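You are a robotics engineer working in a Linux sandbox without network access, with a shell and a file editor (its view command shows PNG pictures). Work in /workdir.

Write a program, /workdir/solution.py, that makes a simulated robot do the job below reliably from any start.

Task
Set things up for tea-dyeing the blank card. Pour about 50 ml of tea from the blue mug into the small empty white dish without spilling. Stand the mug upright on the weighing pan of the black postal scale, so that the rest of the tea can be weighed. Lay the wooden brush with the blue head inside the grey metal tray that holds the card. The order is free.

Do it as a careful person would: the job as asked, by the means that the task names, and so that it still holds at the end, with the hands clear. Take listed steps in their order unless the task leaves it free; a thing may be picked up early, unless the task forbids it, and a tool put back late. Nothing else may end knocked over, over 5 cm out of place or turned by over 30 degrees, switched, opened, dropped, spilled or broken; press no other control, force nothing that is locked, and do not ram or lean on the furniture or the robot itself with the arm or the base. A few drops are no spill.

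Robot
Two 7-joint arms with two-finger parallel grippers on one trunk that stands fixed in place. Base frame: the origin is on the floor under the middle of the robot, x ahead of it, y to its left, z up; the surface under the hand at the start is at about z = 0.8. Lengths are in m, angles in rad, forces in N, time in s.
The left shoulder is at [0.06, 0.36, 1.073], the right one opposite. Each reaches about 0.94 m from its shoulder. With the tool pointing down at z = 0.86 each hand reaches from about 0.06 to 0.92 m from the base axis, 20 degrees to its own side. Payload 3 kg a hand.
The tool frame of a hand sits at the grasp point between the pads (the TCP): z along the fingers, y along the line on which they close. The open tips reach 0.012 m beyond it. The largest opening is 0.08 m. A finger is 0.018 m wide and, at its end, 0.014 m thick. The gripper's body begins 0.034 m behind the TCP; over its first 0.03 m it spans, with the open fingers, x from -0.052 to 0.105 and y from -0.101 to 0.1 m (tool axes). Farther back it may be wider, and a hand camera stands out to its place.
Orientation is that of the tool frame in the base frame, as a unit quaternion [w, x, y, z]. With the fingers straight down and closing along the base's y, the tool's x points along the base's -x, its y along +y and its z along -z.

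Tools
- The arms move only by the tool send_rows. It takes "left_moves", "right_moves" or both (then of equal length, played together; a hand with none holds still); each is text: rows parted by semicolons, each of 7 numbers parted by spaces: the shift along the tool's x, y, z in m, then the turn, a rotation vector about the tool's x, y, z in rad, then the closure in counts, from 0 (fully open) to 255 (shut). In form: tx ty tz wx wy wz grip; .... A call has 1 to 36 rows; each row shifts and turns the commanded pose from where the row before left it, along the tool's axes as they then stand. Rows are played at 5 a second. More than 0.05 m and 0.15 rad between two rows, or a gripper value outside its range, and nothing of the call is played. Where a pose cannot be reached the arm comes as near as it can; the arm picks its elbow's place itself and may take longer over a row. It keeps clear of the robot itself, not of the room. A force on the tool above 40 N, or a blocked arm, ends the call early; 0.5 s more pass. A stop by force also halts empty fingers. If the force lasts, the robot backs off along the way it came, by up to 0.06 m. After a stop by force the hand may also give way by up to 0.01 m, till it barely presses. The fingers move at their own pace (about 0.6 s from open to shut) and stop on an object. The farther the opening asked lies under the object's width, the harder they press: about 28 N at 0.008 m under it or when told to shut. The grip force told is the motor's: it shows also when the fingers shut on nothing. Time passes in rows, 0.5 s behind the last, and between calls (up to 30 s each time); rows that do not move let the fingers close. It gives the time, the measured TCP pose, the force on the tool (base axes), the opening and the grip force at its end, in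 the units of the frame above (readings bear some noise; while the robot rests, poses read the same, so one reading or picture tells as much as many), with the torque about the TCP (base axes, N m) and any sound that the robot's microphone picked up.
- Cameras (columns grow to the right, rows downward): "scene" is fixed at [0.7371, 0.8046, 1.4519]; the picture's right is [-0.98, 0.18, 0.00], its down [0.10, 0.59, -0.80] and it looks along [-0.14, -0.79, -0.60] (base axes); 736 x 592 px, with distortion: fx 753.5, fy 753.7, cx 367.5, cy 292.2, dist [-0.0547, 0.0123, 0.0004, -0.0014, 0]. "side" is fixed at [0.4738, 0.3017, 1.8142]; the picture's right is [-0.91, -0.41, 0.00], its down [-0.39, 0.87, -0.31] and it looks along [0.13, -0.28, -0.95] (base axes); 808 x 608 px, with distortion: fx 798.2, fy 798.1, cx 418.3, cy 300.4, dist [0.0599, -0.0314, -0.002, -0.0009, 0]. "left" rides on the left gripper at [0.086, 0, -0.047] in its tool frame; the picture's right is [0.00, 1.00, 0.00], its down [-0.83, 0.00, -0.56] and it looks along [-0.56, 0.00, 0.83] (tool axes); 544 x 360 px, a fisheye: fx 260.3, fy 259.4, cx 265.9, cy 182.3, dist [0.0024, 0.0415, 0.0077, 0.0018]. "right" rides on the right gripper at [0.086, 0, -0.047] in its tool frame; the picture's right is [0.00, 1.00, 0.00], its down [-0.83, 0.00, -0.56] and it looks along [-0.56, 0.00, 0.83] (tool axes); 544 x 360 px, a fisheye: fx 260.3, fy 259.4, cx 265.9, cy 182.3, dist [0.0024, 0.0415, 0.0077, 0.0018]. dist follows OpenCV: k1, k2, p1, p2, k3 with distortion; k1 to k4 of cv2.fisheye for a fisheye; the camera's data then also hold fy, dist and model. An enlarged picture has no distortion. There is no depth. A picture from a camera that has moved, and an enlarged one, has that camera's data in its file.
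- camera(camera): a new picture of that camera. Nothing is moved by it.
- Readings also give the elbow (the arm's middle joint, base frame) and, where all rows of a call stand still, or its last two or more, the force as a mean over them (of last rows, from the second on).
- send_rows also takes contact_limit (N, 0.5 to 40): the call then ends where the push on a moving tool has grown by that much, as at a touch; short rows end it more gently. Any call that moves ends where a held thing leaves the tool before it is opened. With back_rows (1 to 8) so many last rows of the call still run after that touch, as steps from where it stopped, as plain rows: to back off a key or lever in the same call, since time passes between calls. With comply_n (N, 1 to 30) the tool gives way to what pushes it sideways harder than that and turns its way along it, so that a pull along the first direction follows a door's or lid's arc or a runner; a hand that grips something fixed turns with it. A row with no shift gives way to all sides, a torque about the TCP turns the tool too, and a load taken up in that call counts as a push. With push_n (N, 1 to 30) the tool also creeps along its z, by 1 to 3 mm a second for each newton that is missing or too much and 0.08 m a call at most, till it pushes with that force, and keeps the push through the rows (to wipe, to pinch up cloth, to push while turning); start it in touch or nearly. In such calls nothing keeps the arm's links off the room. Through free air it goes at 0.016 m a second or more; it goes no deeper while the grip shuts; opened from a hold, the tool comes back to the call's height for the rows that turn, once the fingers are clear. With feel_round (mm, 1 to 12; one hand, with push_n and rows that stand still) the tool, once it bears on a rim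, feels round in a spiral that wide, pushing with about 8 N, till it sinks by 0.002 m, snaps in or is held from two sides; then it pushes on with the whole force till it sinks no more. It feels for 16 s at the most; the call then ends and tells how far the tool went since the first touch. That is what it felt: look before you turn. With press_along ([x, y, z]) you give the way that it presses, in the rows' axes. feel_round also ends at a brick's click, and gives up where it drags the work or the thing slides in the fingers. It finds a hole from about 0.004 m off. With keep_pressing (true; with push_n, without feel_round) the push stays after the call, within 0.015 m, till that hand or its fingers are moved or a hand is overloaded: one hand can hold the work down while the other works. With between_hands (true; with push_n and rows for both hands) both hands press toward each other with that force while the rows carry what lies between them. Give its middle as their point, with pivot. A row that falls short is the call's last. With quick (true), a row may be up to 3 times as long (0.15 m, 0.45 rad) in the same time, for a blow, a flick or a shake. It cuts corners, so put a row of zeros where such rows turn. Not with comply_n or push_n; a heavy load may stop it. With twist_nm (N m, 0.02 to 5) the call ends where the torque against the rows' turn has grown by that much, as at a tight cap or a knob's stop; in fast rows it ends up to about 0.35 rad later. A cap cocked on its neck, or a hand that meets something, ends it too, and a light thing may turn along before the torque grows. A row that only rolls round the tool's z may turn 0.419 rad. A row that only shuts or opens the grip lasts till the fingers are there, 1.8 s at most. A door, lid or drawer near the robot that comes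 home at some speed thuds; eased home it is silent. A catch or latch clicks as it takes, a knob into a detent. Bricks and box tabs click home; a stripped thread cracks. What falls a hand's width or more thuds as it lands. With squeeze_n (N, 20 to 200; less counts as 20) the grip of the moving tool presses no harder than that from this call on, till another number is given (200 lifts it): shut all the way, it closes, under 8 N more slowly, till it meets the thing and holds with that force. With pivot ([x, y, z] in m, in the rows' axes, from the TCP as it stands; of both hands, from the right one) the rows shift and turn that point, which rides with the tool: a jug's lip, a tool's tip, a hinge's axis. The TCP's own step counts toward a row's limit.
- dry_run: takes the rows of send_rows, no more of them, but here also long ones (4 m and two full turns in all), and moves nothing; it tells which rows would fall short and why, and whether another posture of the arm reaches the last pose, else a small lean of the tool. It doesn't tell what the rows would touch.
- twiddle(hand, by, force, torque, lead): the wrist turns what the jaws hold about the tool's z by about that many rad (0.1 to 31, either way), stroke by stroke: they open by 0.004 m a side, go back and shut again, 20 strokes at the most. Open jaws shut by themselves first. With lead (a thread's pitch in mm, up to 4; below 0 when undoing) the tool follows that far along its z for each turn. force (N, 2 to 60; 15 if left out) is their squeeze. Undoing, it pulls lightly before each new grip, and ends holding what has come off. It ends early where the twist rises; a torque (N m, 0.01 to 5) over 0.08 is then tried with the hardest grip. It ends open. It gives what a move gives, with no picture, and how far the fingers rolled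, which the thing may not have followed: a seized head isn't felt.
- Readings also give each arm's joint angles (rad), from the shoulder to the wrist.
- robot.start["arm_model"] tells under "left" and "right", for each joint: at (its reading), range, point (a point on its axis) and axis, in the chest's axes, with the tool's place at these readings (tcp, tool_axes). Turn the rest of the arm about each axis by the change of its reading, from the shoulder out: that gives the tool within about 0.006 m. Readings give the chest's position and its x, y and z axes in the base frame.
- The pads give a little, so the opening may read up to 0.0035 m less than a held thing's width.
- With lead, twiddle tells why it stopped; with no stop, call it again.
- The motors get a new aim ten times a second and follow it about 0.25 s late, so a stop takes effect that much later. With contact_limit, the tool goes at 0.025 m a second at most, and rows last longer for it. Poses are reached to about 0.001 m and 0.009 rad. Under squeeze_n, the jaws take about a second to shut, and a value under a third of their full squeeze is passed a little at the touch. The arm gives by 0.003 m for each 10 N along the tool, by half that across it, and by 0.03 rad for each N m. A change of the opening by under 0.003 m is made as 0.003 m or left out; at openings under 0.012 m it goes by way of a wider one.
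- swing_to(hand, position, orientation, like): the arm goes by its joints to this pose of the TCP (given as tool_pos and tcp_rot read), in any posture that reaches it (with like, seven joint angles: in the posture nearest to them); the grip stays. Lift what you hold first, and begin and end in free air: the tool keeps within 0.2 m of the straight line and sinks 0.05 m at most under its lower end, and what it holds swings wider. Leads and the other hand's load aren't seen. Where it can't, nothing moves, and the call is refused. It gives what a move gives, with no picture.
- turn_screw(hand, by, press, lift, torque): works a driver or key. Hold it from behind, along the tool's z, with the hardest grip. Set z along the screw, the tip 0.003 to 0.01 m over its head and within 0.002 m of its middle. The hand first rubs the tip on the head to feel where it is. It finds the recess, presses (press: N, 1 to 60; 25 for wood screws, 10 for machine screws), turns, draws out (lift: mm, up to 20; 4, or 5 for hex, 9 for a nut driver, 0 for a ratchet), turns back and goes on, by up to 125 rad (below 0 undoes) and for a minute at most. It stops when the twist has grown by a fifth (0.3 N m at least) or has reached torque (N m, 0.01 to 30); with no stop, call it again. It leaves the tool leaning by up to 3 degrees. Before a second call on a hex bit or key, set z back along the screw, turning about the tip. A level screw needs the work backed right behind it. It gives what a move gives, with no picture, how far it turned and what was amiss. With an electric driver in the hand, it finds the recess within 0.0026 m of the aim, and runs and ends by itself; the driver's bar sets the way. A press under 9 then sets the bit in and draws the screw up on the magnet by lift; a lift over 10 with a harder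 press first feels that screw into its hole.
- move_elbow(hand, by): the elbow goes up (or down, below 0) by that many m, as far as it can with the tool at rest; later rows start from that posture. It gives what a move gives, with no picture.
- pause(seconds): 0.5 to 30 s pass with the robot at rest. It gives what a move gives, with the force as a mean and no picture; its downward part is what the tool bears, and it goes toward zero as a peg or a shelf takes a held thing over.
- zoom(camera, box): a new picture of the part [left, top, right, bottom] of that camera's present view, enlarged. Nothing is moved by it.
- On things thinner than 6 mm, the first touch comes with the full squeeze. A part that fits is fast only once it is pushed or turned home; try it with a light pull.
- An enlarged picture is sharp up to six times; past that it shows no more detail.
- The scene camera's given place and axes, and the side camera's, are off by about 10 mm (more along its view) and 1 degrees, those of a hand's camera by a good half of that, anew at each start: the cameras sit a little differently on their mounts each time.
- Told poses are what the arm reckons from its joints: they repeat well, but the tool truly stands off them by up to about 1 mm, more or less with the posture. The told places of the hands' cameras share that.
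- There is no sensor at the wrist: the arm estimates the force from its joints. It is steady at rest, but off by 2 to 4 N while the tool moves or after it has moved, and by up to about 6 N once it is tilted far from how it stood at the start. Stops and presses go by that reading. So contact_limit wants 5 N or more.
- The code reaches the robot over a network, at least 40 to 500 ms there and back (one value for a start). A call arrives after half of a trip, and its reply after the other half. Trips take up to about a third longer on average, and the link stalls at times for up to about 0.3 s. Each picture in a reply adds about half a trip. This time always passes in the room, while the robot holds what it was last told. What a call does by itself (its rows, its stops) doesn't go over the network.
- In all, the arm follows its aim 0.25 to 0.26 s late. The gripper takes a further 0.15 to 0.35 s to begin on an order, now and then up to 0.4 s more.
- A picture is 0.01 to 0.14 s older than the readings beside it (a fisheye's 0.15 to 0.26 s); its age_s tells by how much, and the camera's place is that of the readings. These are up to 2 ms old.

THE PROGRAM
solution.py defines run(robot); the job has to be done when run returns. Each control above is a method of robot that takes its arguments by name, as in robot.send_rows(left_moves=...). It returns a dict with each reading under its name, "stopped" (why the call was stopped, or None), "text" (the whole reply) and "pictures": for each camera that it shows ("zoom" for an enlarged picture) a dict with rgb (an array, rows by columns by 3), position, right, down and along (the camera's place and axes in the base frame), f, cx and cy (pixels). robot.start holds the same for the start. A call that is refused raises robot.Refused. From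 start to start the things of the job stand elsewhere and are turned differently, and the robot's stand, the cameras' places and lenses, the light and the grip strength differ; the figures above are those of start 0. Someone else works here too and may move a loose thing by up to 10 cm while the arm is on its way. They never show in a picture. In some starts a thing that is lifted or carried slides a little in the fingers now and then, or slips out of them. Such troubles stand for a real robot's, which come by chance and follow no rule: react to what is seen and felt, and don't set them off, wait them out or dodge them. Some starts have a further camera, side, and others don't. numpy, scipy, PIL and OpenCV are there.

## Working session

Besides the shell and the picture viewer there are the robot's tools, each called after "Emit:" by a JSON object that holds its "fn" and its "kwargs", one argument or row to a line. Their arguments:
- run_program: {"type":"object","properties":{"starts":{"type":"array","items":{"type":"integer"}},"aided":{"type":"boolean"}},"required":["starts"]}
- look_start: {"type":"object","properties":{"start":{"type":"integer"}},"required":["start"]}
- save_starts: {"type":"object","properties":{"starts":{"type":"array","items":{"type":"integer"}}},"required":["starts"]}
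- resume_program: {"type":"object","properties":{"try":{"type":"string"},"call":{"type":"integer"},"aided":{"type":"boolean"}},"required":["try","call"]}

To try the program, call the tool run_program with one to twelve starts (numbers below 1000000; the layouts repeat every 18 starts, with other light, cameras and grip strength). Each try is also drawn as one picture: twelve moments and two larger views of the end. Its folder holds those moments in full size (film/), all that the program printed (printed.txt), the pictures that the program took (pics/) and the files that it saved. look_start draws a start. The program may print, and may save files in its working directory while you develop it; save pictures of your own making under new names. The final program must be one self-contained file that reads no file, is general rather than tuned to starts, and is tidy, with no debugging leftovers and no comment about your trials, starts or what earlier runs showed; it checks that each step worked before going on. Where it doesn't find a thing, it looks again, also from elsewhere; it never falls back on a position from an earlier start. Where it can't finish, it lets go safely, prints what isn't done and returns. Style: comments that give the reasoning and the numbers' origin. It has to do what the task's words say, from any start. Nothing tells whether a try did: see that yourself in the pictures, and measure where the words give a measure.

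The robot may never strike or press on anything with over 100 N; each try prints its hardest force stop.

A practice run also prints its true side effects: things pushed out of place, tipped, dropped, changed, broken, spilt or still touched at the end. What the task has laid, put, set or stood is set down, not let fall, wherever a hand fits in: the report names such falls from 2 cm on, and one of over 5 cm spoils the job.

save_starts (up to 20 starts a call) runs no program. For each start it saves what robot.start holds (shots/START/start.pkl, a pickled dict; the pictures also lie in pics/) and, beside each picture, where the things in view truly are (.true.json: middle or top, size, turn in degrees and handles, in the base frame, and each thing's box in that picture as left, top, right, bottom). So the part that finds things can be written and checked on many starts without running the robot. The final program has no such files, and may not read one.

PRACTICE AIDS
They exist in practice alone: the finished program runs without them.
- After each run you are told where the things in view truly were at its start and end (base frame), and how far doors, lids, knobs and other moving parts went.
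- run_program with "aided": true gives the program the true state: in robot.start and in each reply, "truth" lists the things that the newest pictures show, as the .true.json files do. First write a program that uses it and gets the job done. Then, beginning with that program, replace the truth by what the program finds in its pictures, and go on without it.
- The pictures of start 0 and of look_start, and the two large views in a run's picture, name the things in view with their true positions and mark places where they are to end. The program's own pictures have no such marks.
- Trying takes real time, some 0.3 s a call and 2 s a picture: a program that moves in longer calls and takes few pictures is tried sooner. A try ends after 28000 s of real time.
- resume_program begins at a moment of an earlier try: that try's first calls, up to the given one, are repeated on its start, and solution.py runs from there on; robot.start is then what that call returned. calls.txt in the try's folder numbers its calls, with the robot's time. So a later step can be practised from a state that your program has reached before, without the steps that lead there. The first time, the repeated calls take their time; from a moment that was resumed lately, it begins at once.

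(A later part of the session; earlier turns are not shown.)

```bash
cd /workdir/dev && cat src/f_arm.py src/g_room.py
```

```text
# ------------------------------------------------------------------ the arms

ROW_TIME = 0.2
OPEN, SHUT = 0, 255


def grip_for(opening):
    return round(SHUT * (1 - opening / 0.08))


def tool_pose(position, yaw, pitch):
    """Fingers down and closing across `yaw`, their tips leant that way by `pitch`."""
    return frame(position, turn(yaw * UP) @ turn([0.0, -pitch, 0.0]) @ np.diag([-1.0, 1.0, -1.0]))


def tool_yaw(pose):
    return bearing(-pose[:3, 0])


def step_between(first, second):
    """The row that leads from one pose to the next."""
    step = np.linalg.inv(first) @ second
    return np.r_[step[:3, 3], Rotation.from_matrix(step[:3, :3]).as_rotvec()]


def eased(seconds):
    """How much of a move is done after each row, if it eases in and out so that tea doesn't slosh.

    `seconds` is how long it would last at its top speed throughout.
    """
    shares = np.linspace(0, 1, int(1.5 * seconds / ROW_TIME) + 2)[1:]
    return shares ** 2 * (3 - 2 * shares)


def glide(start, end, speed=0.22, spin=0.65):
    """A pose for each row of a straight move."""
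    step = step_between(start, end)
    seconds = max(np.linalg.norm(step[:3]) / speed, np.linalg.norm(step[3:]) / spin)
    return [start @ frame(share * step[:3], turn(share * step[3:])) for share in eased(seconds)]


class Arm:
    """One arm with its hand and camera."""

    def __init__(self, robot, name):
        self.robot, self.name = robot, name
        self.side = 1 if name == "left" else -1
        self.shoulder = np.add(robot.start["chest position"], robot.start["arm_model"][name]["point"][0])
        self.grip = OPEN
        self.held = None        # the pose of what the hand carries, in the tool frame
        self.shape = []         # its shape, as clouds of points in its own frame
        self.source = None      # the pose in which it was picked up
        self.mount, self.mount_fit = np.zeros(6), 0.0
        self.note(robot.start)

    def note(self, reply):
        w, x, y, z = reply[self.name + "_tcp_rot"]
        self.pose = frame(reply[self.name + "_tool_pos"], Rotation.from_quat([x, y, z, w]).as_matrix())
        self.width = reply[self.name + "_grip_width"]
        self.stopped = reply["stopped"]
        self.last = reply  #DEV

    def take(self, pose, shape):
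        """Note that the hand now holds something of that shape in that pose."""
        self.held, self.shape, self.source = np.linalg.inv(self.pose) @ pose, shape, pose

    def load_pose(self):
        return self.pose @ self.held

    def load(self):
        """What the hand carries, as clouds of points."""
        return [] if self.held is None else [placed(self.load_pose(), points) for points in self.shape]

    def bulk(self):
        """The hand and its load, as clouds of points."""
        return [placed(self.pose, part) for part in HAND_PARTS] + self.load()

    def rows(self, poses):
        steps = [step_between(*pair) for pair in zip([self.pose, *poses], poses)]
        return {self.name + "_moves": "; ".join(" ".join(f"{value:.5f}" for value in step) + f" {self.grip}"
                                                for step in steps)}

    def play(self, poses, **options):
        """Go through the poses, one a row. False if something ended the move early."""
        for first in range(0, len(poses), 36):
            self.note(self.robot.send_rows(**self.rows(poses[first:first + 36]), **options))
            if self.stopped:
                print("stopped", self.name, self.last["t"], self.stopped[:150], np.round(self.pose[:3, 3], 4), self.last[self.name + "_wrist_force"])  #DEV
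                return False
        return True

    def go(self, pose, speed=0.22, spin=0.65, **options):
        """Glide to a pose and come to rest. False if the hand didn't get there."""
        done = self.play(glide(self.pose, pose, speed, spin) + [pose], **options)
        miss = step_between(self.pose, pose)
        if done and (np.linalg.norm(miss[:3]) > 0.003 or np.linalg.norm(miss[3:]) > 0.02): print("missed", self.name, self.last["t"], np.round(pose[:3, 3], 3), np.round(miss, 4), self.last["text"][:200])  #DEV
        return done and np.linalg.norm(miss[:3]) < 0.008 and np.linalg.norm(miss[3:]) < 0.04

    def feel_down(self, distance):
        """Sink by up to that much, slowly enough for a soft stop. True if it met something."""
        # 0.0015 m a row: the stop comes 0.25 s late, which then adds about 6 N.
        poses = [raised(self.pose, -down) for down in np.arange(0.0015, distance + 0.001, 0.0015)]
        return not self.play(poses, contact_limit=6.0)

    def set_grip(self, grip):
        self.grip = grip
        self.play([self.pose])

    def spare_reach(self, pose):
        """How much further the arm could stretch in that pose."""
        # By the arm's model the wrist circles the tool's z 0.207 m behind the TCP at a radius of
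        # 0.088 m, and upper arm and forearm together are 0.719 m long.
        x, y, z = np.einsum("...i,...ij->j...", self.shoulder - pose[..., :3, 3], pose[..., :3, :3])
        return 0.719 - np.hypot(np.hypot(x, y) - 0.088, z + 0.207)

    def can_play(self, poses):
        try:
            reply = self.robot.dry_run(**self.rows(poses))
        except self.robot.Refused:
            return False
        if "every row" not in reply["text"]: print("dry", reply["text"][:160])  #DEV
        return self.name + " hand would fall short" not in reply

    def view_of(self, picture):
        """A picture of this hand's camera; with open fingers it also tells how the camera sits."""
        if self.width > 0.079 and self.mount_fit < 0.9:
            mount, fit = measure_mount(picture)
            if fit > max(self.mount_fit, 0.5):
                self.mount, self.mount_fit = mount, fit
        return View(picture, self.load(), self.mount, self.width)

    def look(self):
        return self.view_of(self.robot.camera(camera=self.name)["pictures"][self.name])

    def zoom(self, view, place, radius):
        return view.zoom(self.robot, self.name, place, radius) or view


def box_points(low, high, step=0.02):
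    """Points on the faces of a box."""
    lines = [np.linspace(a, b, int(abs(b - a) / step) + 2) for a, b in zip(low, high)]
    points = np.stack(np.meshgrid(*lines), -1).reshape(-1, 3)
    return points[(np.isclose(points, low) | np.isclose(points, high)).any(1)]


# The hand behind the fingers, in the tool frame: body, its thicker middle, camera, plug, wrist.
HAND_PARTS = [box_points((-0.023, -0.102, -0.112), (0.023, 0.102, -0.034)),
              box_points((-0.031, -0.05, -0.112), (0.031, 0.05, -0.034)),
              box_points((0.06, -0.02, -0.09), (0.112, 0.02, -0.047)),
              box_points((-0.054, -0.03, -0.09), (-0.031, 0.03, -0.046)),
              box_points((-0.056, -0.06, -0.29), (0.056, 0.09, -0.113), 0.03)]
HAND = np.vstack(HAND_PARTS)


def finger_points(opening):
    return np.vstack([box_points((-0.01, side * opening / 2, -0.034), (0.01, side * (opening / 2 + 0.015), 0.01))
                      for side in (1, -1)])


# ------------------------------------------------------------------ the counter and the ways over it

SHELF_Z, SHELF_DEPTH = 1.43, 0.24
# Where the hands look over the counter from, in turn: x, y (mirrored for the right hand), z, pitch.
LOOKOUTS = [(0.48, 0.17, 1.12, 0.1), (0.58, 0.22, 1.06, -0.15), (0.44, 0.28, 1.04, 0.3), (0.62, 0.15, 1.08, 0.05)]
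REST = {"left": (0.38, 0.45, 1.12), "right": (0.38, -0.30, 1.12)}
# Loads are carried just clear of what lies below, so that one that slips doesn't fall far,
# and in legs, so that the hold can be checked on the way.
CARRY_GAP, CARRY_LEG, CARRY_SPEED = 0.013, 0.16, 0.13
LOW = 0.05                  # a load goes over things up to this height, and round taller ones


def penalty(margin, least, ample):
    """0 for an ample margin, rising to 1 at the least one that will do; infinite below that."""
    return np.inf if margin < least else (max(ample - margin, 0.0) / (ample - least)) ** 2


def least_costly(options):
    """The best of tuples that begin with their cost."""
    return min(options, key=lambda one: one[0])


class Room:
    """What is known about the counter, and the hands' moves and looks above it."""

    def __init__(self, robot):
        self.robot = robot
        self.arms = [Arm(robot, "left"), Arm(robot, "right")]
        self.old_views = [arm.view_of(robot.start["pictures"][arm.name]) for arm in self.arms]
        self.wall = np.inf
        self.scale = self.tray = self.dish = self.mug = self.brush = None
        self.bystanders = {}
        self.fixed_mounts = {}      # for the fixed cameras that have seen the dish: how they sit
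        self.hard_to_see = set()    # things that were in their place though a loaded hand didn't see them

    def things(self, but=None):
        known = [self.scale, self.tray, self.dish, self.mug, self.brush, *itertools.chain(*self.bystanders.values())]
        return [thing for thing in known if thing is not None and thing is not but]

    def clearance(self, points, but=None):
        """The least gap between a cloud of points (or each of many) and the wall, the shelf or a thing."""
        to_wall = self.wall - points[..., 0]
        gaps = np.minimum(to_wall, np.maximum(SHELF_Z - points[..., 2], to_wall - SHELF_DEPTH))
        for thing in self.things(but):
            gaps = np.minimum(gaps, thing.gaps(points))
        return gaps.min(-1)

    def ground(self, points, margin=0.012, but=None):
        """For each point, the z of the counter or of the highest low thing within `margin` of it."""
        tops = np.full(points.shape[:-1], COUNTER_Z)
        for thing in self.things(but):
            if thing.top < COUNTER_Z + LOW:
                tops = np.maximum(tops, thing.top * (thing.beside(points) < margin))
        return tops

    def on_counter(self, survey, near=None):
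        """The cells of the counter's top; with `near`, those to which it may have been moved."""
        ahead = survey.cells[..., 0]
        cells = (ahead < self.wall + 0.004) & (ahead > self.wall - COUNTER_DEPTH)
        return cells if near is None else cells & (level_distance(survey.cells, near.place) < near.size[0] / 2 + 0.15)

    def travel(self, arm, goal):
        """Move an empty hand: straight if that is clear, else by way of poses higher up and further back."""
        body = np.vstack([HAND, finger_points(arm.width)])
        ways = [[goal]] + [[frame(shift) @ arm.pose, frame(shift) @ goal, goal]
                           for shift in ((-0.01, 0, 0.05), (-0.04, 0, 0.10), (-0.14, 0, 0.10))]

        def room_along(way):
            poses = np.array([pose for pair in zip([arm.pose, *way], way) for pose in glide(*pair)])
            return min(self.clearance(placed(poses, body)).min(), 0.025)

        rooms = np.array([room_along(way) for way in ways])
        if rooms[0] < rooms.max() - 0.003: print("detour", np.round(rooms, 3))  #DEV
        return all(arm.go(pose) for pose in ways[np.argmax(rooms > rooms.max() - 0.003)])

    def low_way(self, arm, goal, bow, delay):
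        """A way for the load to over a goal, bowed to one side, that turns only after a share `delay` of it.

        Gives its cost, and rows of: the distance gone, the load's x, y, z, its yaw.
        """
        start, shares = arm.load_pose(), np.linspace(0, 1, 25)
        shift = (goal - start)[:3, 3] * (1, 1, 0)
        places = start[:3, 3] + np.outer(shares, shift) + np.outer(4 * bow * shares * (1 - shares), np.cross(UP, shift))
        spin = wrap(tool_yaw(goal @ np.linalg.inv(arm.held))) - wrap(tool_yaw(arm.pose))
        spin += wrap(bearing(goal[:3, 0]) - bearing(start[:3, 0]) - spin)
        yaws = bearing(start[:3, 0]) + spin * np.maximum(shares - delay, 0) / (1 - delay)
        # A turn counts as the way of a point 0.2 m out.
        gone = np.cumsum(np.r_[0.0, np.hypot(level_distance(places[1:], places[:-1]), 0.2 * np.diff(yaws))] + 1e-6)
        load = placed(level_pose(places, yaws), np.vstack(arm.shape))
        lifts = CARRY_GAP + (self.ground(load) - load[..., 2]).max(1)
        lifts = (lifts - 0.7 * np.abs(gone - gone[:, None])).max(1)
        places[:, 2] += lifts
        load[..., 2] += lifts[:, None]
        tools = level_pose(places, yaws)[2::2] @ np.linalg.inv(arm.held)
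        margins = np.array([self.clearance(placed(tools, HAND)), self.clearance(load[2::2]), arm.spare_reach(tools),
                            places[2::2, 0] - 0.03 - (self.wall - COUNTER_DEPTH)])
        height = load[1:, :, 2].min(1) - COUNTER_Z - CARRY_GAP
        cost = gone[-1] + 40 * np.diff(gone) @ height + 30 * np.maximum(0.01 - margins, 0).sum()
        return cost, np.column_stack([gone, places, yaws])

    def carry(self, arm, goal, holds):
        """Take the load, upright, to over a pose. False if it is stopped, or holds() fails after a leg."""
        _, way = least_costly(self.low_way(arm, goal, bow, delay)
                              for delay in (0.0, 0.4) for bow in (0.0, -0.2, 0.2, -0.4, 0.4))
        legs = int(way[-1, 0] / CARRY_LEG) + 1
        length = way[-1, 0] / legs
        for leg in range(legs):
            gone = length * (leg + np.r_[0.0, eased(length / CARRY_SPEED), 1.0])
            rows = np.array([np.interp(gone, way[:, 0], column) for column in way.T[1:]]).T
            first, *poses = level_pose(rows[:, :3], rows[:, 3]) @ np.linalg.inv(arm.held)
            done = arm.play(glide(arm.pose, first, 0.06) + poses)
            print("leg", arm.last["t"], round(length, 3), np.round(arm.pose[:3, 3], 3), arm.width)  #DEV
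            if not (holds() and done):
                return False
        return True

    def free_place(self, arm):
        """The nearest upright pose of the load with bare counter under and around it, else where it came from."""
        start = level_pose(arm.load_pose()[:3, 3], bearing(arm.load_pose()[:3, 0]))
        steps = np.arange(-0.2, 0.201, 0.02)
        for shift in sorted(itertools.product(steps, steps, [0.0]), key=np.linalg.norm):
            pose = frame(shift) @ start
            load, tool = placed(pose, np.vstack(arm.shape)), pose @ np.linalg.inv(arm.held)
            if (self.ground(load).max() == COUNTER_Z and load[:, 0].min() > self.wall - COUNTER_DEPTH + 0.03
                    and arm.spare_reach(tool) > 0.003 and self.clearance(np.vstack([load, placed(tool, HAND)])) > 0.004):
                return pose
        return arm.source

    def carry_aside(self, arm, holds, missed=None, spots=()):
        """Take the load to over the nearest of a bare place, where it came from, and these `spots`.

        `missed` is a thing that wasn't seen in its place, and so may be anywhere within 0.1 m of it.
        """
        if missed is not None:
            missed.radius += 0.1
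        here = arm.load_pose()[:3, 3]
        goal = min([self.free_place(arm), arm.source, *spots], key=lambda spot: level_distance(spot[:3, 3], here))
        if holds():
            self.carry(arm, goal, holds)
        if missed is not None:
            missed.radius -= 0.1

    def rest(self, arm):
        pose = tool_pose(REST[arm.name], 0.0, 0.1)
        if arm.held is None and level_distance(arm.pose[:3, 3], pose[:3, 3]) > 0.02:
            self.travel(arm, pose)

    def make_way(self, arm):
        """Take the other hand out of this one's way."""
        for other in self.arms:
            if other is not arm:
                self.rest(other)

    def cheapest(self, options):
        """Of (cost, arm, poses, ...), the cheapest whose poses the arm really reaches; or None."""
        for option in sorted((one for one in options if np.isfinite(one[0])), key=lambda one: one[0])[:40:3]:
            self.make_way(option[1])
            if option[1].can_play(option[2]):
                return option
        return None

    def survey(self, *wanted):
        """Find all things anew, looking from one place after another till the wanted ones are seen."""
        missing = wanted
        for x, y, z, pitch in LOOKOUTS:
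            # The hand that is further out goes first, so that the two don't meet.
            for arm in sorted(self.arms, key=lambda one: -one.pose[0, 3]):
                self.travel(arm, tool_pose((x, arm.side * y, z), 0.0, pitch))
            views, earlier = [arm.look() for arm in self.arms], self.old_views
            # Earlier pictures fill in what the fingers hide, but mislead if something was moved since.
            for chosen in [views + earlier, views] if earlier else [views]:
                seen = self.interpret(Survey(chosen), views, "dish" in missing)
                missing = [name for name in missing if name not in seen]
                if not missing:
                    self.old_views = []
                    return
            self.old_views = views
        self.old_views = []
        raise Trouble("not found: " + ", ".join(missing))

    def interpret(self, survey, views, with_dish):
        """Note what a survey shows, and give the names of the things seen. `views` are the hands' present ones."""
        if not np.isfinite(self.wall):
            self.wall = find_wall(survey)
        counter = self.on_counter(survey)
        self.bystanders.update(find_bystanders(survey, counter))
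        scale = find_scale(survey, counter, self.scale)
        seen = {"scale": scale, "tray": find_tray(survey, counter, scale or self.scale),
                "mug": find_mug(survey, counter, scale or self.scale), "brush": find_brush(survey, counter)}
        bare = counter & survey.off([scale, seen["tray"], seen["mug"], *self.bystanders.get("green", [])], 0.01)
        # Other round things can pass for the white dish on the map, but not in an enlarged picture.
        for ring in find_rings(survey, bare, DISH_RIDGE, DISH_HEIGHT) if with_dish else []:
            rim = circle_outline(ring.place, DISH_RADIUS)[0]
            arm, view = max(zip(self.arms, views), key=lambda pair: in_sight(pair[1], rim).mean()
                            - level_distance(pair[1].position, ring.place))
            seen["dish"] = confirm_dish(arm.zoom(view, ring.place, 0.065), ring)
            if seen["dish"]:
                tins = find_rings(survey, bare & survey.off([seen["dish"]], 0.02), TIN_RADIUS, TIN_HEIGHT)
                self.bystanders["tin"] = [tin for tin in tins[:1] if tin.score > 0.25]
                break
        seen = {name: thing for name, thing in seen.items() if thing is not None}
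        vars(self).update(seen)
        report(self, seen)  #DEV
        return seen

    def look_at(self, arm, place, height, aside=0.0):
        """A picture from `height` over a place and before it, as steep as the arm's reach allows."""
        options = []
        outward = bearing(place - arm.shoulder)
        body = np.vstack([HAND, finger_points(arm.width)])
        for yaw, pitch, more in itertools.product(outward + np.radians(np.arange(-45, 46, 15)),
                                                  np.arange(0.1, 0.61, 0.1), (0.0, 0.04, 0.08)):
            # The place then lies between the picture's edge and the fingertips.
            slant = max(0.6, pitch + 0.38)
            eye = place + (height + more) * (UP - np.tan(slant) * heading(yaw)) + aside * heading(yaw + np.pi / 2)
            pose = tool_pose(eye, yaw, pitch) @ frame(-CAMERA_PLACE)
            cost = (pitch + 0.3 * abs(yaw - outward / 2) + 10 * more + penalty(arm.spare_reach(pose), 0.005, 0.03)
                    + penalty(self.clearance(placed(pose, body)), 0.012, 0.035))
            options.append((cost, arm, [pose]))
        best = self.cheapest(options)
        if best is None:
            raise Trouble("there is no place to look from")
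        self.travel(arm, best[2][0])
        return arm.look()

    def find_again(self, arm, name, height, aside=0.0):
        """Look at a thing from close by, since someone may have moved it.

        If it isn't seen from two places, the whole counter is surveyed. Gives the picture in which
        it was found, else None.
        """
        thing = getattr(self, name)
        for higher, further in ((0.0, 0.0), (0.07, 0.05 * arm.side)):
            view = self.look_at(arm, thing.place, height + higher, aside + further)
            survey = Survey([view], thing)
            cells = self.on_counter(survey, thing)
            if name == "dish":
                rings = find_rings(survey, cells, DISH_RIDGE, DISH_HEIGHT)
                found = next(filter(None, (confirm_dish(arm.zoom(view, ring.place, 0.065), ring) for ring in rings)), None)
            elif name == "brush":
                found = find_brush(survey, cells)
            else:
                found = {"mug": find_mug, "tray": find_tray, "scale": find_scale}[name](survey, cells, self.scale)
            print("again", name, None if found is None else (np.round(found.place, 4), round(np.degrees(found.yaw)), round(float(found.score), 2)))  #DEV
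            if found is not None:
                setattr(self, name, found)
                return view
        self.survey(name)
        return None

    def look_for_missed(self, arm, name, height):
        """Find a thing that a loaded hand didn't see in its place."""
        before = getattr(self, name).place
        self.find_again(arm, name, height)
        if level_distance(before, getattr(self, name).place) < 0.01:
            self.hard_to_see.add(name)

    def align_fixed_cameras(self):
        """Their told places are off by up to 0.04 m at the counter; tie them to the dish, where they see it."""
        for camera in sorted({"scene", "side"} & set(self.robot.start["pictures"]) - set(self.fixed_mounts)):
            view = self.fixed_view(camera, 0.1)
            seen = view and confirm_dish(view, self.dish, 0.04)
            if seen:
                self.fixed_mounts[camera] = np.r_[(self.dish.place - seen.place) @ view.axes, np.zeros(3)]

    def fixed_view(self, camera, radius):
        """A fixed camera's enlarged picture of the dish's place, or None."""
        hiding = [cloud for arm in self.arms for cloud in arm.bulk()]
        view = View(self.robot.start["pictures"][camera], hiding, self.fixed_mounts.get(camera, np.zeros(6)))
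        return view.zoom(self.robot, camera, self.dish.place, radius)

    def dish_in_place(self, arm, view):
        """Whether the dish is still where it was, by the loaded hand's view or else by a fixed camera."""
        seen = confirm_dish(arm.zoom(view, self.dish.place, 0.065), self.dish, least=4)
        for camera in self.fixed_mounts:
            if seen is None:
                view = self.fixed_view(camera, 0.065)
                seen = view and confirm_dish(view, self.dish, least=4)
        # A part of the rim tells its place to about 0.005 m, the whole of it better.
        if seen and level_distance(seen.place, self.dish.place) > 0.006:
            self.dish = seen
        return seen is not None or "dish" in self.hard_to_see
```

```bash
cd /workdir/dev && cat src/d_find.py src/e_close.py
```

```text
# ------------------------------------------------------------------ the things (sizes in m)

COUNTER_Z = 0.8
COUNTER_DEPTH = 0.45
MUG_HEIGHT, MUG_RADIUS, MUG_BODY, MUG_FOOT = 0.095, 0.040, 0.039, 0.037
MUG_DEPTH, MUG_BORE = 0.0885, 0.0343
MUG_GLAZE = 0.0382          # radius at which the blue glaze meets the white on top of the rim
# The middle line of the handle: distance from the mug's axis, height over its foot.
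MUG_HANDLE = np.array([(0.047, 0.081), (0.056, 0.081), (0.065, 0.074), (0.071, 0.060),
                       (0.069, 0.046), (0.060, 0.033), (0.049, 0.026)])
DISH_HEIGHT, DISH_RADIUS = 0.030, 0.042
DISH_RIDGE = 0.0412         # radius of the top of its rim
TIN_HEIGHT, TIN_RADIUS = 0.022, 0.035
SCALE_SIZE, SCALE_HEIGHT = (0.22, 0.17), 0.018
SCALE_DISPLAY, SCALE_PAN = -0.086, 0.018    # their middles along the scale's length
TRAY_SIZE, TRAY_HEIGHT = (0.24, 0.18), 0.014
BRUSH_LENGTH, BRUSH_WIDTH, BRUSH_HEAD, BRUSH_THICKNESS = 0.206, 0.036, 0.058, 0.008


class Thing:
    """Where something stands: `place` (x, y, z), its `yaw`, and whatever else was measured.

    To the hands it is a block: a rectangle of `size`, grown by `radius`, that ends at `top`.
    """

    def __init__(self, place, yaw=0.0, size=(0.0, 0.0), radius=0.0, top=None, **more):
        self.place, self.yaw = np.array(place, float), float(yaw)
        self.size, self.radius = np.array(size, float), radius
        self.top = self.place[2] if top is None else top
        self.__dict__.update(more)

    def pose(self):
        return level_pose(self.place, self.yaw)

    def local(self, points):
        """Points in the thing's own level axes."""
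        return (np.asarray(points) - self.place) @ self.pose()[:3, :3]

    def beside(self, points):
        """How far points are outside the thing, seen from above."""
        local = np.abs(self.local(points))
        along, across = local[..., 0] - self.size[0] / 2, local[..., 1] - self.size[1] / 2
        return (np.hypot(np.maximum(along, 0), np.maximum(across, 0))
                + np.minimum(np.maximum(along, across), 0) - self.radius)

    def gaps(self, points):
        return np.maximum(self.beside(points), points[..., 2] - self.top)


class Survey:
    """Pictures laid over one another as a map of the counter, or of its part `around` a thing."""

    def __init__(self, views, around=None, reach=0.28, cell=0.002):
        low, high = (0.30, -0.62), (1.04, 0.66)
        if around is not None:
            low, high = around.place - reach, around.place + reach
        self.xs, self.ys = (np.arange(low[k], high[k], cell) for k in (0, 1))
        self.cells = np.stack(np.meshgrid(self.xs, self.ys, [0.0], indexing="ij"), -1)[:, :, 0]
        self.views, self.cell = views, cell
        self.laid = {}

    def lay(self, images, height):
        """Each view's image at that height over the counter, and where the view has sight."""
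        if height not in self.laid:
            points = self.cells + (COUNTER_Z + height) * UP
            self.laid[height] = ([view.pixels(points).astype(np.float32) for view in self.views],
                                 np.array([in_sight(view, points) for view in self.views]))
        pixels, seen = self.laid[height]
        return np.array([cv2.remap(image.astype(np.float32), at, None, cv2.INTER_LINEAR)
                         for image, at in zip(images, pixels)]), seen

    def colour(self, name, height):
        """The share of the views in which each cell has that colour."""
        maps, seen = self.lay([view.colours[name] for view in self.views], height)
        return (maps * seen).sum(0) / np.maximum(seen.sum(0), 1)

    def edges(self, height):
        """Edge strength (0 to 1) with the doubled angle of its normal as two layers; sight as a third.

        Doubling makes it blind to which side is lighter, since glare turns the tray from dark to
        white; faint edges count almost as much as strong ones, since the dish is white on white.
        """
        # Enlarged pictures are finer than the map; smoothing them first takes out their grain.
        images = [view.brightness() if view.fisheye else cv2.GaussianBlur(view.brightness(), (0, 0), 1.5)
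                  for view in self.views]
        maps, seen = self.lay(images, height)
        total = np.zeros(maps.shape[1:], complex)
        for image, mask in zip(maps, seen):
            slope = ndimage.gaussian_filter(image, 0.7, (1, 0)) + 1j * ndimage.gaussian_filter(image, 0.7, (0, 1))
            total += mask * slope ** 2 / (np.abs(slope) ** 2 + 0.02 ** 2)
        total /= np.maximum(seen.sum(0), 1)
        return [cv2.GaussianBlur(layer.astype(np.float32), (0, 0), 0.8)
                for layer in (total.real, total.imag, seen.any(0))]

    def match(self, edges, outline):
        """For an outline centred on each cell: the share of it that lies along edges, and that is in sight."""
        points, outward = outline[0], outline[2]
        spots = np.rint(points[:, :2] / self.cell).astype(int)
        half = np.abs(spots).max()
        doubled = (outward[:, 0] + 1j * outward[:, 1]) ** 2
        sums = []
        for layer, weights in zip(edges, (doubled.real, doubled.imag, 1.0)):
            kernel = np.zeros((2 * half + 1,) * 2, np.float32)
            np.add.at(kernel, tuple((spots + half).T), weights / len(points))
            sums.append(cv2.filter2D(layer, -1, kernel, borderType=cv2.BORDER_CONSTANT))
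        return sums[0] + sums[1], sums[2]

    def best(self, score, allowed, height):
        cell = np.unravel_index(np.where(allowed, score, -1).argmax(), score.shape)
        return self.cells[cell] + (COUNTER_Z + height) * UP, score[cell] if allowed[cell] else -1

    def best_rectangle(self, size, height, allowed, yaws=np.radians(np.arange(-90, 90, 4))):
        """The rectangle that best lies along the edges. Up to three fifths of it may be out of sight."""
        edges = self.edges(height)

        def best_at(yaw):
            found, seen = self.match(edges, rectangle_outline((0, 0, 0), yaw, size))
            place, score = self.best(found / np.maximum(seen, 0.4), allowed, height)
            return Thing(place, yaw, size, score=score)

        rough = max(map(best_at, yaws), key=lambda one: one.score)
        return max(map(best_at, rough.yaw + np.radians([-2, -1, 0, 1, 2])), key=lambda one: one.score)

    def rings(self, radius, height, least=6):
        """For each cell, how well the worse half of a ring round it lies along the edges.

        A corner or a handle fits a part of a ring; only a round thing fits it on all sides.
        Of the ring's eight arcs, `least` should be in sight.
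        """
        edges = self.edges(height)
        arcs = np.linspace(0, 2 * np.pi, 120, endpoint=False).reshape(8, -1)
        found, seen = np.stack([self.match(edges, circle_outline(np.zeros(3), radius, arc)) for arc in arcs], 1)
        scores = np.sort(np.where(seen > 0.6, found / np.maximum(seen, 0.6), 1.0), 0)
        half = ((seen > 0.6).sum(0) + 1) // 2
        return (scores * (np.arange(8)[:, None, None] < half)).sum(0) / np.maximum(half, least / 2)

    def off(self, things, margin):
        """The cells that are further than `margin` outside these things."""
        clear = np.ones(self.cells.shape[:2], bool)
        for thing in things:
            if thing is not None:
                clear &= thing.beside(self.cells) > margin
        return clear

    def blobs(self, mask):
        """The connected patches of a mask as arrays of cells, largest first."""
        labels, count = ndimage.label(mask, np.ones((3, 3)))
        sizes = np.bincount(labels.ravel(), minlength=count + 1)[1:]
        return [self.cells[labels == label + 1] for label in np.argsort(-sizes)[:6]]


def rectangle_outline(place, yaw, size, gap=0.004):
    """A level rectangle's sides, short of the corners, which may be rounded."""
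    rows = []
    for side in range(4):
        outward, along = heading(yaw + side * np.pi / 2), heading(yaw + (side + 1) * np.pi / 2)
        half = size[1 - side % 2] / 2 - 0.012
        rows += [(place + outward * size[side % 2] / 2 + along * at, along, outward)
                 for at in np.arange(-half, half, gap)]
    return tuple(np.stack(rows, 1))


def circle_outline(centre, radius, angles=np.linspace(0, 2 * np.pi, 120, endpoint=False)):
    return centre + radius * heading(angles), heading(angles + np.pi / 2), heading(angles)


def find_wall(survey):
    """The x of the wall, erring to the near side."""
    middle = np.abs(survey.ys - 0.05) < 0.35
    lines = np.sqrt(np.clip(survey.edges(0.0)[0][:, middle].mean(1), 0, None))
    # Three long edges: the foot of the wall, and the counter's front 0.44 and 0.458 m before it.
    score = sum(np.interp(survey.xs - before, survey.xs, lines, left=0.0) for before in (0.0, 0.44, 0.458))
    return survey.xs[score.argmax()] - 0.006


def find_scale(survey, on_counter, before):
    """The scale, with its yaw pointing from the display to the pan; or None. `before` is its last sighting."""
    maps, seen = survey.lay([view.brightness() for view in survey.views], SCALE_HEIGHT)
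    # Glare lies elsewhere in each view, so the darkest view tells the top's own shade.
    shade = np.array([image - np.percentile(image[mask & on_counter], 75) if (mask & on_counter).any() else image
                      for image, mask in zip(maps, seen)])
    shade = np.where(seen, shade, 0.0).min(0)
    dark = ndimage.uniform_filter((shade < -1.0).astype(float), round(0.14 / survey.cell)) * on_counter
    scale = survey.best_rectangle(SCALE_SIZE, SCALE_HEIGHT, dark > max(0.5, dark.max() - 0.2))
    if scale.score < 0.4:
        return None
    local = scale.local(survey.cells)
    ends = [np.median(shade[(np.abs(local[..., 0] - side * SCALE_DISPLAY) < 0.010) & (np.abs(local[..., 1]) < 0.026)])
            for side in (1, -1)]
    # The display's end is the lighter one; as the mug may hide it, the last sighting counts too.
    if ends[1] > ends[0] + (0.5 * np.cos(scale.yaw - before.yaw) if before else 0.0):
        scale.yaw = wrap(scale.yaw + np.pi)
    return scale


def find_tray(survey, on_counter, scale):
    """The tray: a rectangle of its size that is not the scale; or None."""
    tray = survey.best_rectangle(TRAY_SIZE, TRAY_HEIGHT, on_counter & survey.off([scale], 0.06))
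    return tray if tray.score > 0.3 else None


def find_rings(survey, allowed, radius, height):
    """Up to three places where a round thing of that size may stand, the likeliest first."""
    score, found = survey.rings(radius, height), []
    for _ in range(3):
        place, fit = survey.best(score, allowed & survey.off(found, 0.01), height)
        if fit > 0.15:
            found.append(Thing(place, radius=radius, score=fit))
    return found


def confirm_dish(view, near, within=0.015, least=6):
    """The dish, if a close or enlarged picture shows its rim `within` that far of there; else None."""
    survey = Survey([view], near, within + 0.05, 0.001)
    close = level_distance(survey.cells, near.place) < within
    place, score = survey.best(survey.rings(DISH_RIDGE, DISH_HEIGHT, least), close, DISH_HEIGHT)
    print("dish", np.round(place, 4), round(float(score), 2), round(float(survey.rings(TIN_RADIUS, TIN_HEIGHT)[close].max()), 2), in_sight(view, circle_outline(place, DISH_RIDGE)[0]).mean().round(2))  #DEV
    # The paste tin is pale and round too, but a little smaller.
    if score < max(0.48, survey.rings(TIN_RADIUS, TIN_HEIGHT)[close].max() - 0.05):
        return None
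    return Thing(place, radius=DISH_RADIUS, score=score)


def still_there(view, thing):
    """Whether a rectangular thing's edges lie within 0.016 m of where they were, and no better elsewhere."""
    survey, height = Survey([view], thing), thing.top - COUNTER_Z
    apart = level_distance(survey.cells, thing.place)
    here, elsewhere = (survey.best_rectangle(thing.size, height, apart < reach, thing.yaw + np.radians([-4, 0, 4]))
                       for reach in (0.016, 0.12))
    print("there", np.round(here.place - thing.place, 3), round(float(here.score), 2), np.round(elsewhere.place - thing.place, 3), round(float(elsewhere.score), 2))  #DEV
    return here.score > max(0.4, elsewhere.score - 0.1)


def mug_votes(views, feet):
    """For each place that a mug's foot might have: the signs for it less those against, and their number."""
    votes, counts = 0, 0
    for view in views:
        sight = view.position - feet.mean(0)
        half = np.arccos(min(MUG_RADIUS / np.hypot(*sight[:2]), 0.7))
        front = heading(bearing(sight) + half * np.linspace(-0.8, 0.8, 7))
        flanks = heading(bearing(sight) + half * np.array([-1, 1]))
        # Blue on the wall that faces the camera; not blue beside it, before it, or in the opening.
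        inside = [front * (MUG_BODY - 0.001) + height * UP for height in (0.014, 0.035, 0.060, 0.087)]
        outside = [flanks * (MUG_RADIUS + 0.006) + height * UP for height in (0.015, 0.04, 0.06, 0.08)]
        outside += [front * (MUG_RADIUS + 0.006), front * 0.030 + MUG_HEIGHT * UP]
        for offsets, sign in ((inside, 1), (outside, -1)):
            points = feet[:, None] + np.vstack(offsets)
            seen = in_sight(view, points)
            blue = sample(view.colours["blue"], view.pixels(points))
            votes, counts = votes + (sign * (2 * blue - 1) * seen).sum(1), counts + seen.sum(1)
    return votes, counts


def find_mug(survey, on_counter, scale):
    """The mug: `place` is the middle of its rim and `yaw` points to its handle; or None."""
    steps = np.arange(-0.05, 0.0501, 0.0025)
    # From steeply above, the mug may show less blue than the brush's head.
    for blob in survey.blobs(on_counter & (survey.colour("blue", 0.045) > 0.6))[:2]:
        feet = blob.mean(0) + COUNTER_Z * UP + np.stack(np.meshgrid(steps, steps, [0.0]), -1).reshape(-1, 3)
        if scale is not None:
            feet[scale.beside(feet) < 0, 2] = scale.top
        votes, counts = mug_votes(survey.views, feet)
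        best = votes.argmax()
        if DEVOPT.get("v"): print("mugvote", np.round(feet[best], 3), round(votes[best]), counts[best])  #DEV
        if votes[best] > max(25, 0.6 * counts[best]):
            return Thing(feet[best] + MUG_HEIGHT * UP, handle_yaw(survey.views, feet[best]), radius=MUG_RADIUS,
                         score=votes[best] / counts[best])
    return None


def handle_yaw(views, foot):
    """The direction in which a handle would explain the blue seen outside the mug's body."""
    yaws = np.radians(np.arange(0, 360, 4))
    arcs = foot + heading(yaws)[:, None] * MUG_HANDLE[:, :1] + MUG_HANDLE[:, 1:] * UP
    body = np.vstack([circle_outline(foot + height * UP, MUG_RADIUS + 0.003)[0] for height in (0, MUG_HEIGHT)])
    votes = np.zeros(len(yaws))
    for view in views:
        pixels = view.pixels(arcs)
        telling = in_sight(view, arcs) & (sample(view.shadow([body]), pixels) < 0.5)
        votes += ((2 * sample(view.colours["blue"], pixels) - 1) * telling).sum(1)
    return wrap(yaws[ndimage.gaussian_filter1d(votes, 1.5, mode="wrap").argmax()])


def find_brush(survey, on_counter):
    """The brush: `place` is its middle and `yaw` points to its head; or None."""
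    wood, blue = (survey.colour(name, BRUSH_THICKNESS * 0.75) for name in ("wood", "blue"))
    best = None
    for blob in survey.blobs(on_counter & (ndimage.gaussian_filter(wood, 0.8) > 0.4)):
        if len(blob) < 60:
            break
        axis = np.linalg.svd(blob - blob.mean(0), full_matrices=False)[2][0]
        for ahead in (axis, -axis):
            aside = np.cross(UP, ahead)
            middles = blob.mean(0) + np.arange(-0.06, 0.11, 0.001)[:, None] * ahead

            def share(layer, first, last, width):
                strip = (np.linspace(first, last, 12)[:, None, None] * ahead
                         + np.array([-width, 0, width])[:, None] * aside).reshape(-1, 3)
                cells = ((middles[:, None] + strip)[..., :2] - survey.cells[0, 0, :2]) / survey.cell
                return sample(layer, cells[..., ::-1]).mean(1)

            # Wood from the tail to the neck and no further, then blue to the tip.
            tail, neck, tip = -BRUSH_LENGTH / 2, BRUSH_LENGTH / 2 - BRUSH_HEAD, BRUSH_LENGTH / 2
            handle, head = share(wood, tail + 0.015, neck, 0.003), share(blue, neck, tip, 0.008)
            ends = (share(wood, neck - 0.01, neck, 0.003) - share(wood, neck, neck + 0.01, 0.003)
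                    + share(wood, tail, tail + 0.02, 0.003) - share(wood, tail - 0.02, tail, 0.003))
            score = handle + 0.5 * head + 0.25 * ends
            at = score.argmax()
            if handle[at] > 0.45 and head[at] > 0.3 and (best is None or score[at] > best.score):
                best = Thing(middles[at] + (COUNTER_Z + BRUSH_THICKNESS) * UP, bearing(ahead),
                             (BRUSH_LENGTH, BRUSH_WIDTH), score=score[at])
    return best


def find_bystanders(survey, on_counter):
    """What else could be in the way of a hand or its load, by colour, as lists of upright cylinders."""
    found = {}
    # The spray bottle is 0.1 m wide and 0.225 m tall, the sponge 0.09 by 0.06 m and 0.032 m tall;
    # the red things are the wax pellets in their tray, which is 0.09 by 0.07 m, and the tools for them.
    for colour, level, foot, radius, height, count in (("purple", 0.005, 0.065, 0.055, 0.23, 1),
                                                       ("green", 0.03, 0.13, 0.058, 0.033, 1),
                                                       ("red", 0.008, 0.13, 0.06, 0.013, 3)):
        # Grown by 0.01 m, so that labels and gaps don't split a patch.
        patches = ndimage.maximum_filter(survey.colour(colour, level) > 0.45, 11)
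        for blob in survey.blobs(on_counter & patches)[:count]:
            if len(blob) * survey.cell ** 2 > 0.0015:
                # A tall thing is smeared over the map behind its foot.
                away = min((level_distance(blob, view.position) for view in survey.views), key=np.min)
                place = blob[away < away.min() + foot].mean(0) + COUNTER_Z * UP
                found.setdefault(colour, []).append(Thing(place, radius=radius, top=COUNTER_Z + height))
    return found


# ------------------------------------------------------------------ measuring from close by

# Standing, the mug can only be elsewhere on the top; held, it can only sink and tilt between the pads.
STANDING_SPREAD = (0.006, 0.006, 0.001, 0.004, 0.004)
HELD_SPREAD = (0.0006, 0.0015, 0.006, 0.1, 0.04)


def held_volume(tilt):
    """The ml that the mug holds when tilted so far: its bore below the level of the lip."""
    across = np.linspace(-MUG_BORE, MUG_BORE, 200)
    depth = np.clip(MUG_DEPTH - np.multiply.outer(np.tan(tilt), MUG_BORE - across), 0, None)
    return 1e6 * (2 * np.sqrt(MUG_BORE ** 2 - across ** 2) * depth).sum(-1) * (across[1] - across[0])


def tilt_holding(volume):
    tilts = np.radians(np.arange(89.0, -0.1, -0.25))
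    return np.interp(volume, held_volume(tilts), tilts)


def fit_rim(view, mug):
    """The middle of a standing mug's rim, from the line where its blue glaze ends; or None."""
    reach = view.focal[0] / np.linalg.norm(mug.place - view.position) * 0.001
    centre, on_edge = fit_outline(view, view.blueness(), lambda at: circle_outline(at, MUG_GLAZE), mug.place,
                                  [0.01, 0.01, 0.004], np.ceil(reach * np.array([8, 4, 1.5, 0.6])), 1.5)
    print("rim", np.round(centre, 4), round(on_edge.mean(), 2))  #DEV
    return centre if on_edge.mean() > 0.45 and abs(centre[2] - mug.place[2]) < 0.006 else None


def tea_depth(view, rim):
    """How far under the rim the tea stands: where the white far wall turns dark; or None."""
    far = bearing(rim - view.position) + np.radians(np.arange(-40, 41, 4))
    depths = np.arange(0.005, MUG_DEPTH, 0.00025)
    points = rim + MUG_BORE * heading(far) - depths[:, None, None] * UP
    sight = points - view.position
    opening = view.position + sight * (rim[2] - view.position[2]) / sight[..., 2:]
    inside = level_distance(opening, rim) < MUG_BORE - 0.001
    shade = np.log(sample(cv2.GaussianBlur(view.rgb[..., 1:].mean(-1), (0, 0), 1.0), view.pixels(points)) + 6.0)
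    drop = -ndimage.gaussian_filter1d(shade, 3, axis=0, order=1, mode="nearest") * inside
    # The tea may still be rocking a little, so the line may lie aslant.
    aside = np.sin(far - far.mean())
    rows = np.arange(len(depths))[:, None]
    lines = [ndimage.map_coordinates(drop, np.broadcast_arrays(rows + slant * aside, np.arange(len(far))), order=1).mean(1)
             for slant in np.arange(-12, 13, 2)]
    strength = np.max(lines, 0)
    print("level", round(depths[strength.argmax()], 4), round(strength.max(), 3))  #DEV
    return depths[strength.argmax()] if strength.max() > 0.02 else None


def shows_brush(view, pose):
    """Whether a close view shows the brush in that pose: wood all along its handle, blue at its head."""
    tail, neck, tip = -BRUSH_LENGTH / 2, BRUSH_LENGTH / 2 - BRUSH_HEAD, BRUSH_LENGTH / 2
    for colour, first, last, least in (("wood", tail + 0.015, neck - 0.005, 0.8), ("blue", neck + 0.005, tip - 0.005, 0.4)):
        strip = placed(pose, np.linspace([(first, aside, 0.0) for aside in (-0.006, 0.0, 0.006)],
                                         [(last, aside, 0.0) for aside in (-0.006, 0.0, 0.006)], 24))
        seen = in_sight(view, strip[:, 1])
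        found = sample(view.colours[colour], view.pixels(strip)).max(1)
        print("shows", colour, seen.sum(), round(float(found[seen].mean()), 2) if seen.any() else None)  #DEV
        if seen.sum() > 8 and found[seen].mean() < least:
            return False
    return True


def mug_outline(view, pose, handle, tcp):
    """The edge of the mug's blue body in a view, in the mug's own frame: both flanks, the foot, the rim.

    What is near the handle or the fingers is left out.
    """
    eye, tcp = placed(np.linalg.inv(pose), [view.position, tcp])
    facing, half = bearing(eye), np.arccos(min(MUG_BODY / np.hypot(*eye[:2]), 1.0))
    rows = [(MUG_BODY * heading(angle) - depth * UP, UP, heading(angle))
            for angle in (facing - half, facing + half) for depth in np.linspace(0.012, 0.084, 9)]
    for angle in facing + half * np.linspace(-0.8, 0.8, 21):
        outward, along = heading(angle), heading(angle + np.pi / 2)
        rows += [(MUG_FOOT * outward - (MUG_HEIGHT - 0.003) * UP, along, -UP),
                 (MUG_GLAZE * outward, along, UP)]
    outline = np.stack(rows, 1)
    points = outline[0]
    arc = heading(handle) * MUG_HANDLE[:, :1] + (MUG_HANDLE[:, 1:] - MUG_HEIGHT) * UP
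    apart = np.linalg.norm(unit(points - eye)[:, None] - unit(arc - eye), axis=-1) * np.linalg.norm(arc - eye, axis=-1)
    return outline[:, (apart.min(1) > 0.010) & (np.linalg.norm(points - tcp, axis=1) > 0.017)]


def placed_outline(pose, outline):
    return placed(pose, outline[0]), *(outline[1:] @ pose[:3, :3].T)


def shifted_mug(pose, tcp, change):
    """A mug's pose shifted along its x, y and z, and tilted about its x and y at the TCP."""
    pivot = placed(np.linalg.inv(pose), tcp)
    return pose @ frame(pivot, turn(change[..., 3:] @ np.eye(2, 3))) @ frame(change[..., :3] - pivot)


def slid_mug(view, last, handle, tcp):
    """Roughly how a held mug hangs now: since its last pose it may have sunk, swung and drooped."""
    outline = mug_outline(view, last, handle, tcp)
    normals = outline_in_picture(view, placed_outline(last, outline))[1]
    changes = np.stack(np.meshgrid(0.0, 0.0, np.arange(0.002, -0.025, -0.002), np.radians(np.arange(-16, 17, 2)),
                                   np.radians(np.arange(-4, 21, 2))), -1).reshape(-1, 5)
    poses = shifted_mug(last, tcp, changes)
    pixels, image = view.pixels(placed(poses, outline[0])), view.blueness()
    steps = np.clip(sample(image, pixels - 4 * normals) - sample(image, pixels + 4 * normals), -15, 15) / 15
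    # The rim may be outside the picture; where it would be inside and no edge shows, that counts against.
    fit = ((steps - 0.5) * view.shows(pixels, 6)).mean(1)
    return poses[(fit - 0.01 * np.linalg.norm(changes / HELD_SPREAD, axis=1)).argmax()]


def fit_mug(view, guess, handle, tcp, spread):
    """The pose of a mug right before the hand, and the share of its outline that was found.

    A mug's pose has its origin in the middle of the rim and z up its axis; `handle` is the
    handle's direction in it. `spread` is how far it may be off the guess, as for shifted_mug.
    """
    outline = mug_outline(view, guess, handle, tcp)
    outline = outline[:, view.shows(view.pixels(placed(guess, outline[0])), 6)]
    reaches = (20, 9, 4, 2) if spread is STANDING_SPREAD else (7, 4, 2)
    change, on_edge = fit_outline(view, view.blueness(), lambda by: placed_outline(shifted_mug(guess, tcp, by), outline),
                                  np.zeros(5), spread, reaches, 2.0, -1)
    print("mugfit", np.round(change[:3] * 1000, 1), np.round(np.degrees(change[3:]), 1), len(on_edge), round(on_edge.mean(), 2))  #DEV
    return shifted_mug(guess, tcp, change), on_edge.mean()
```

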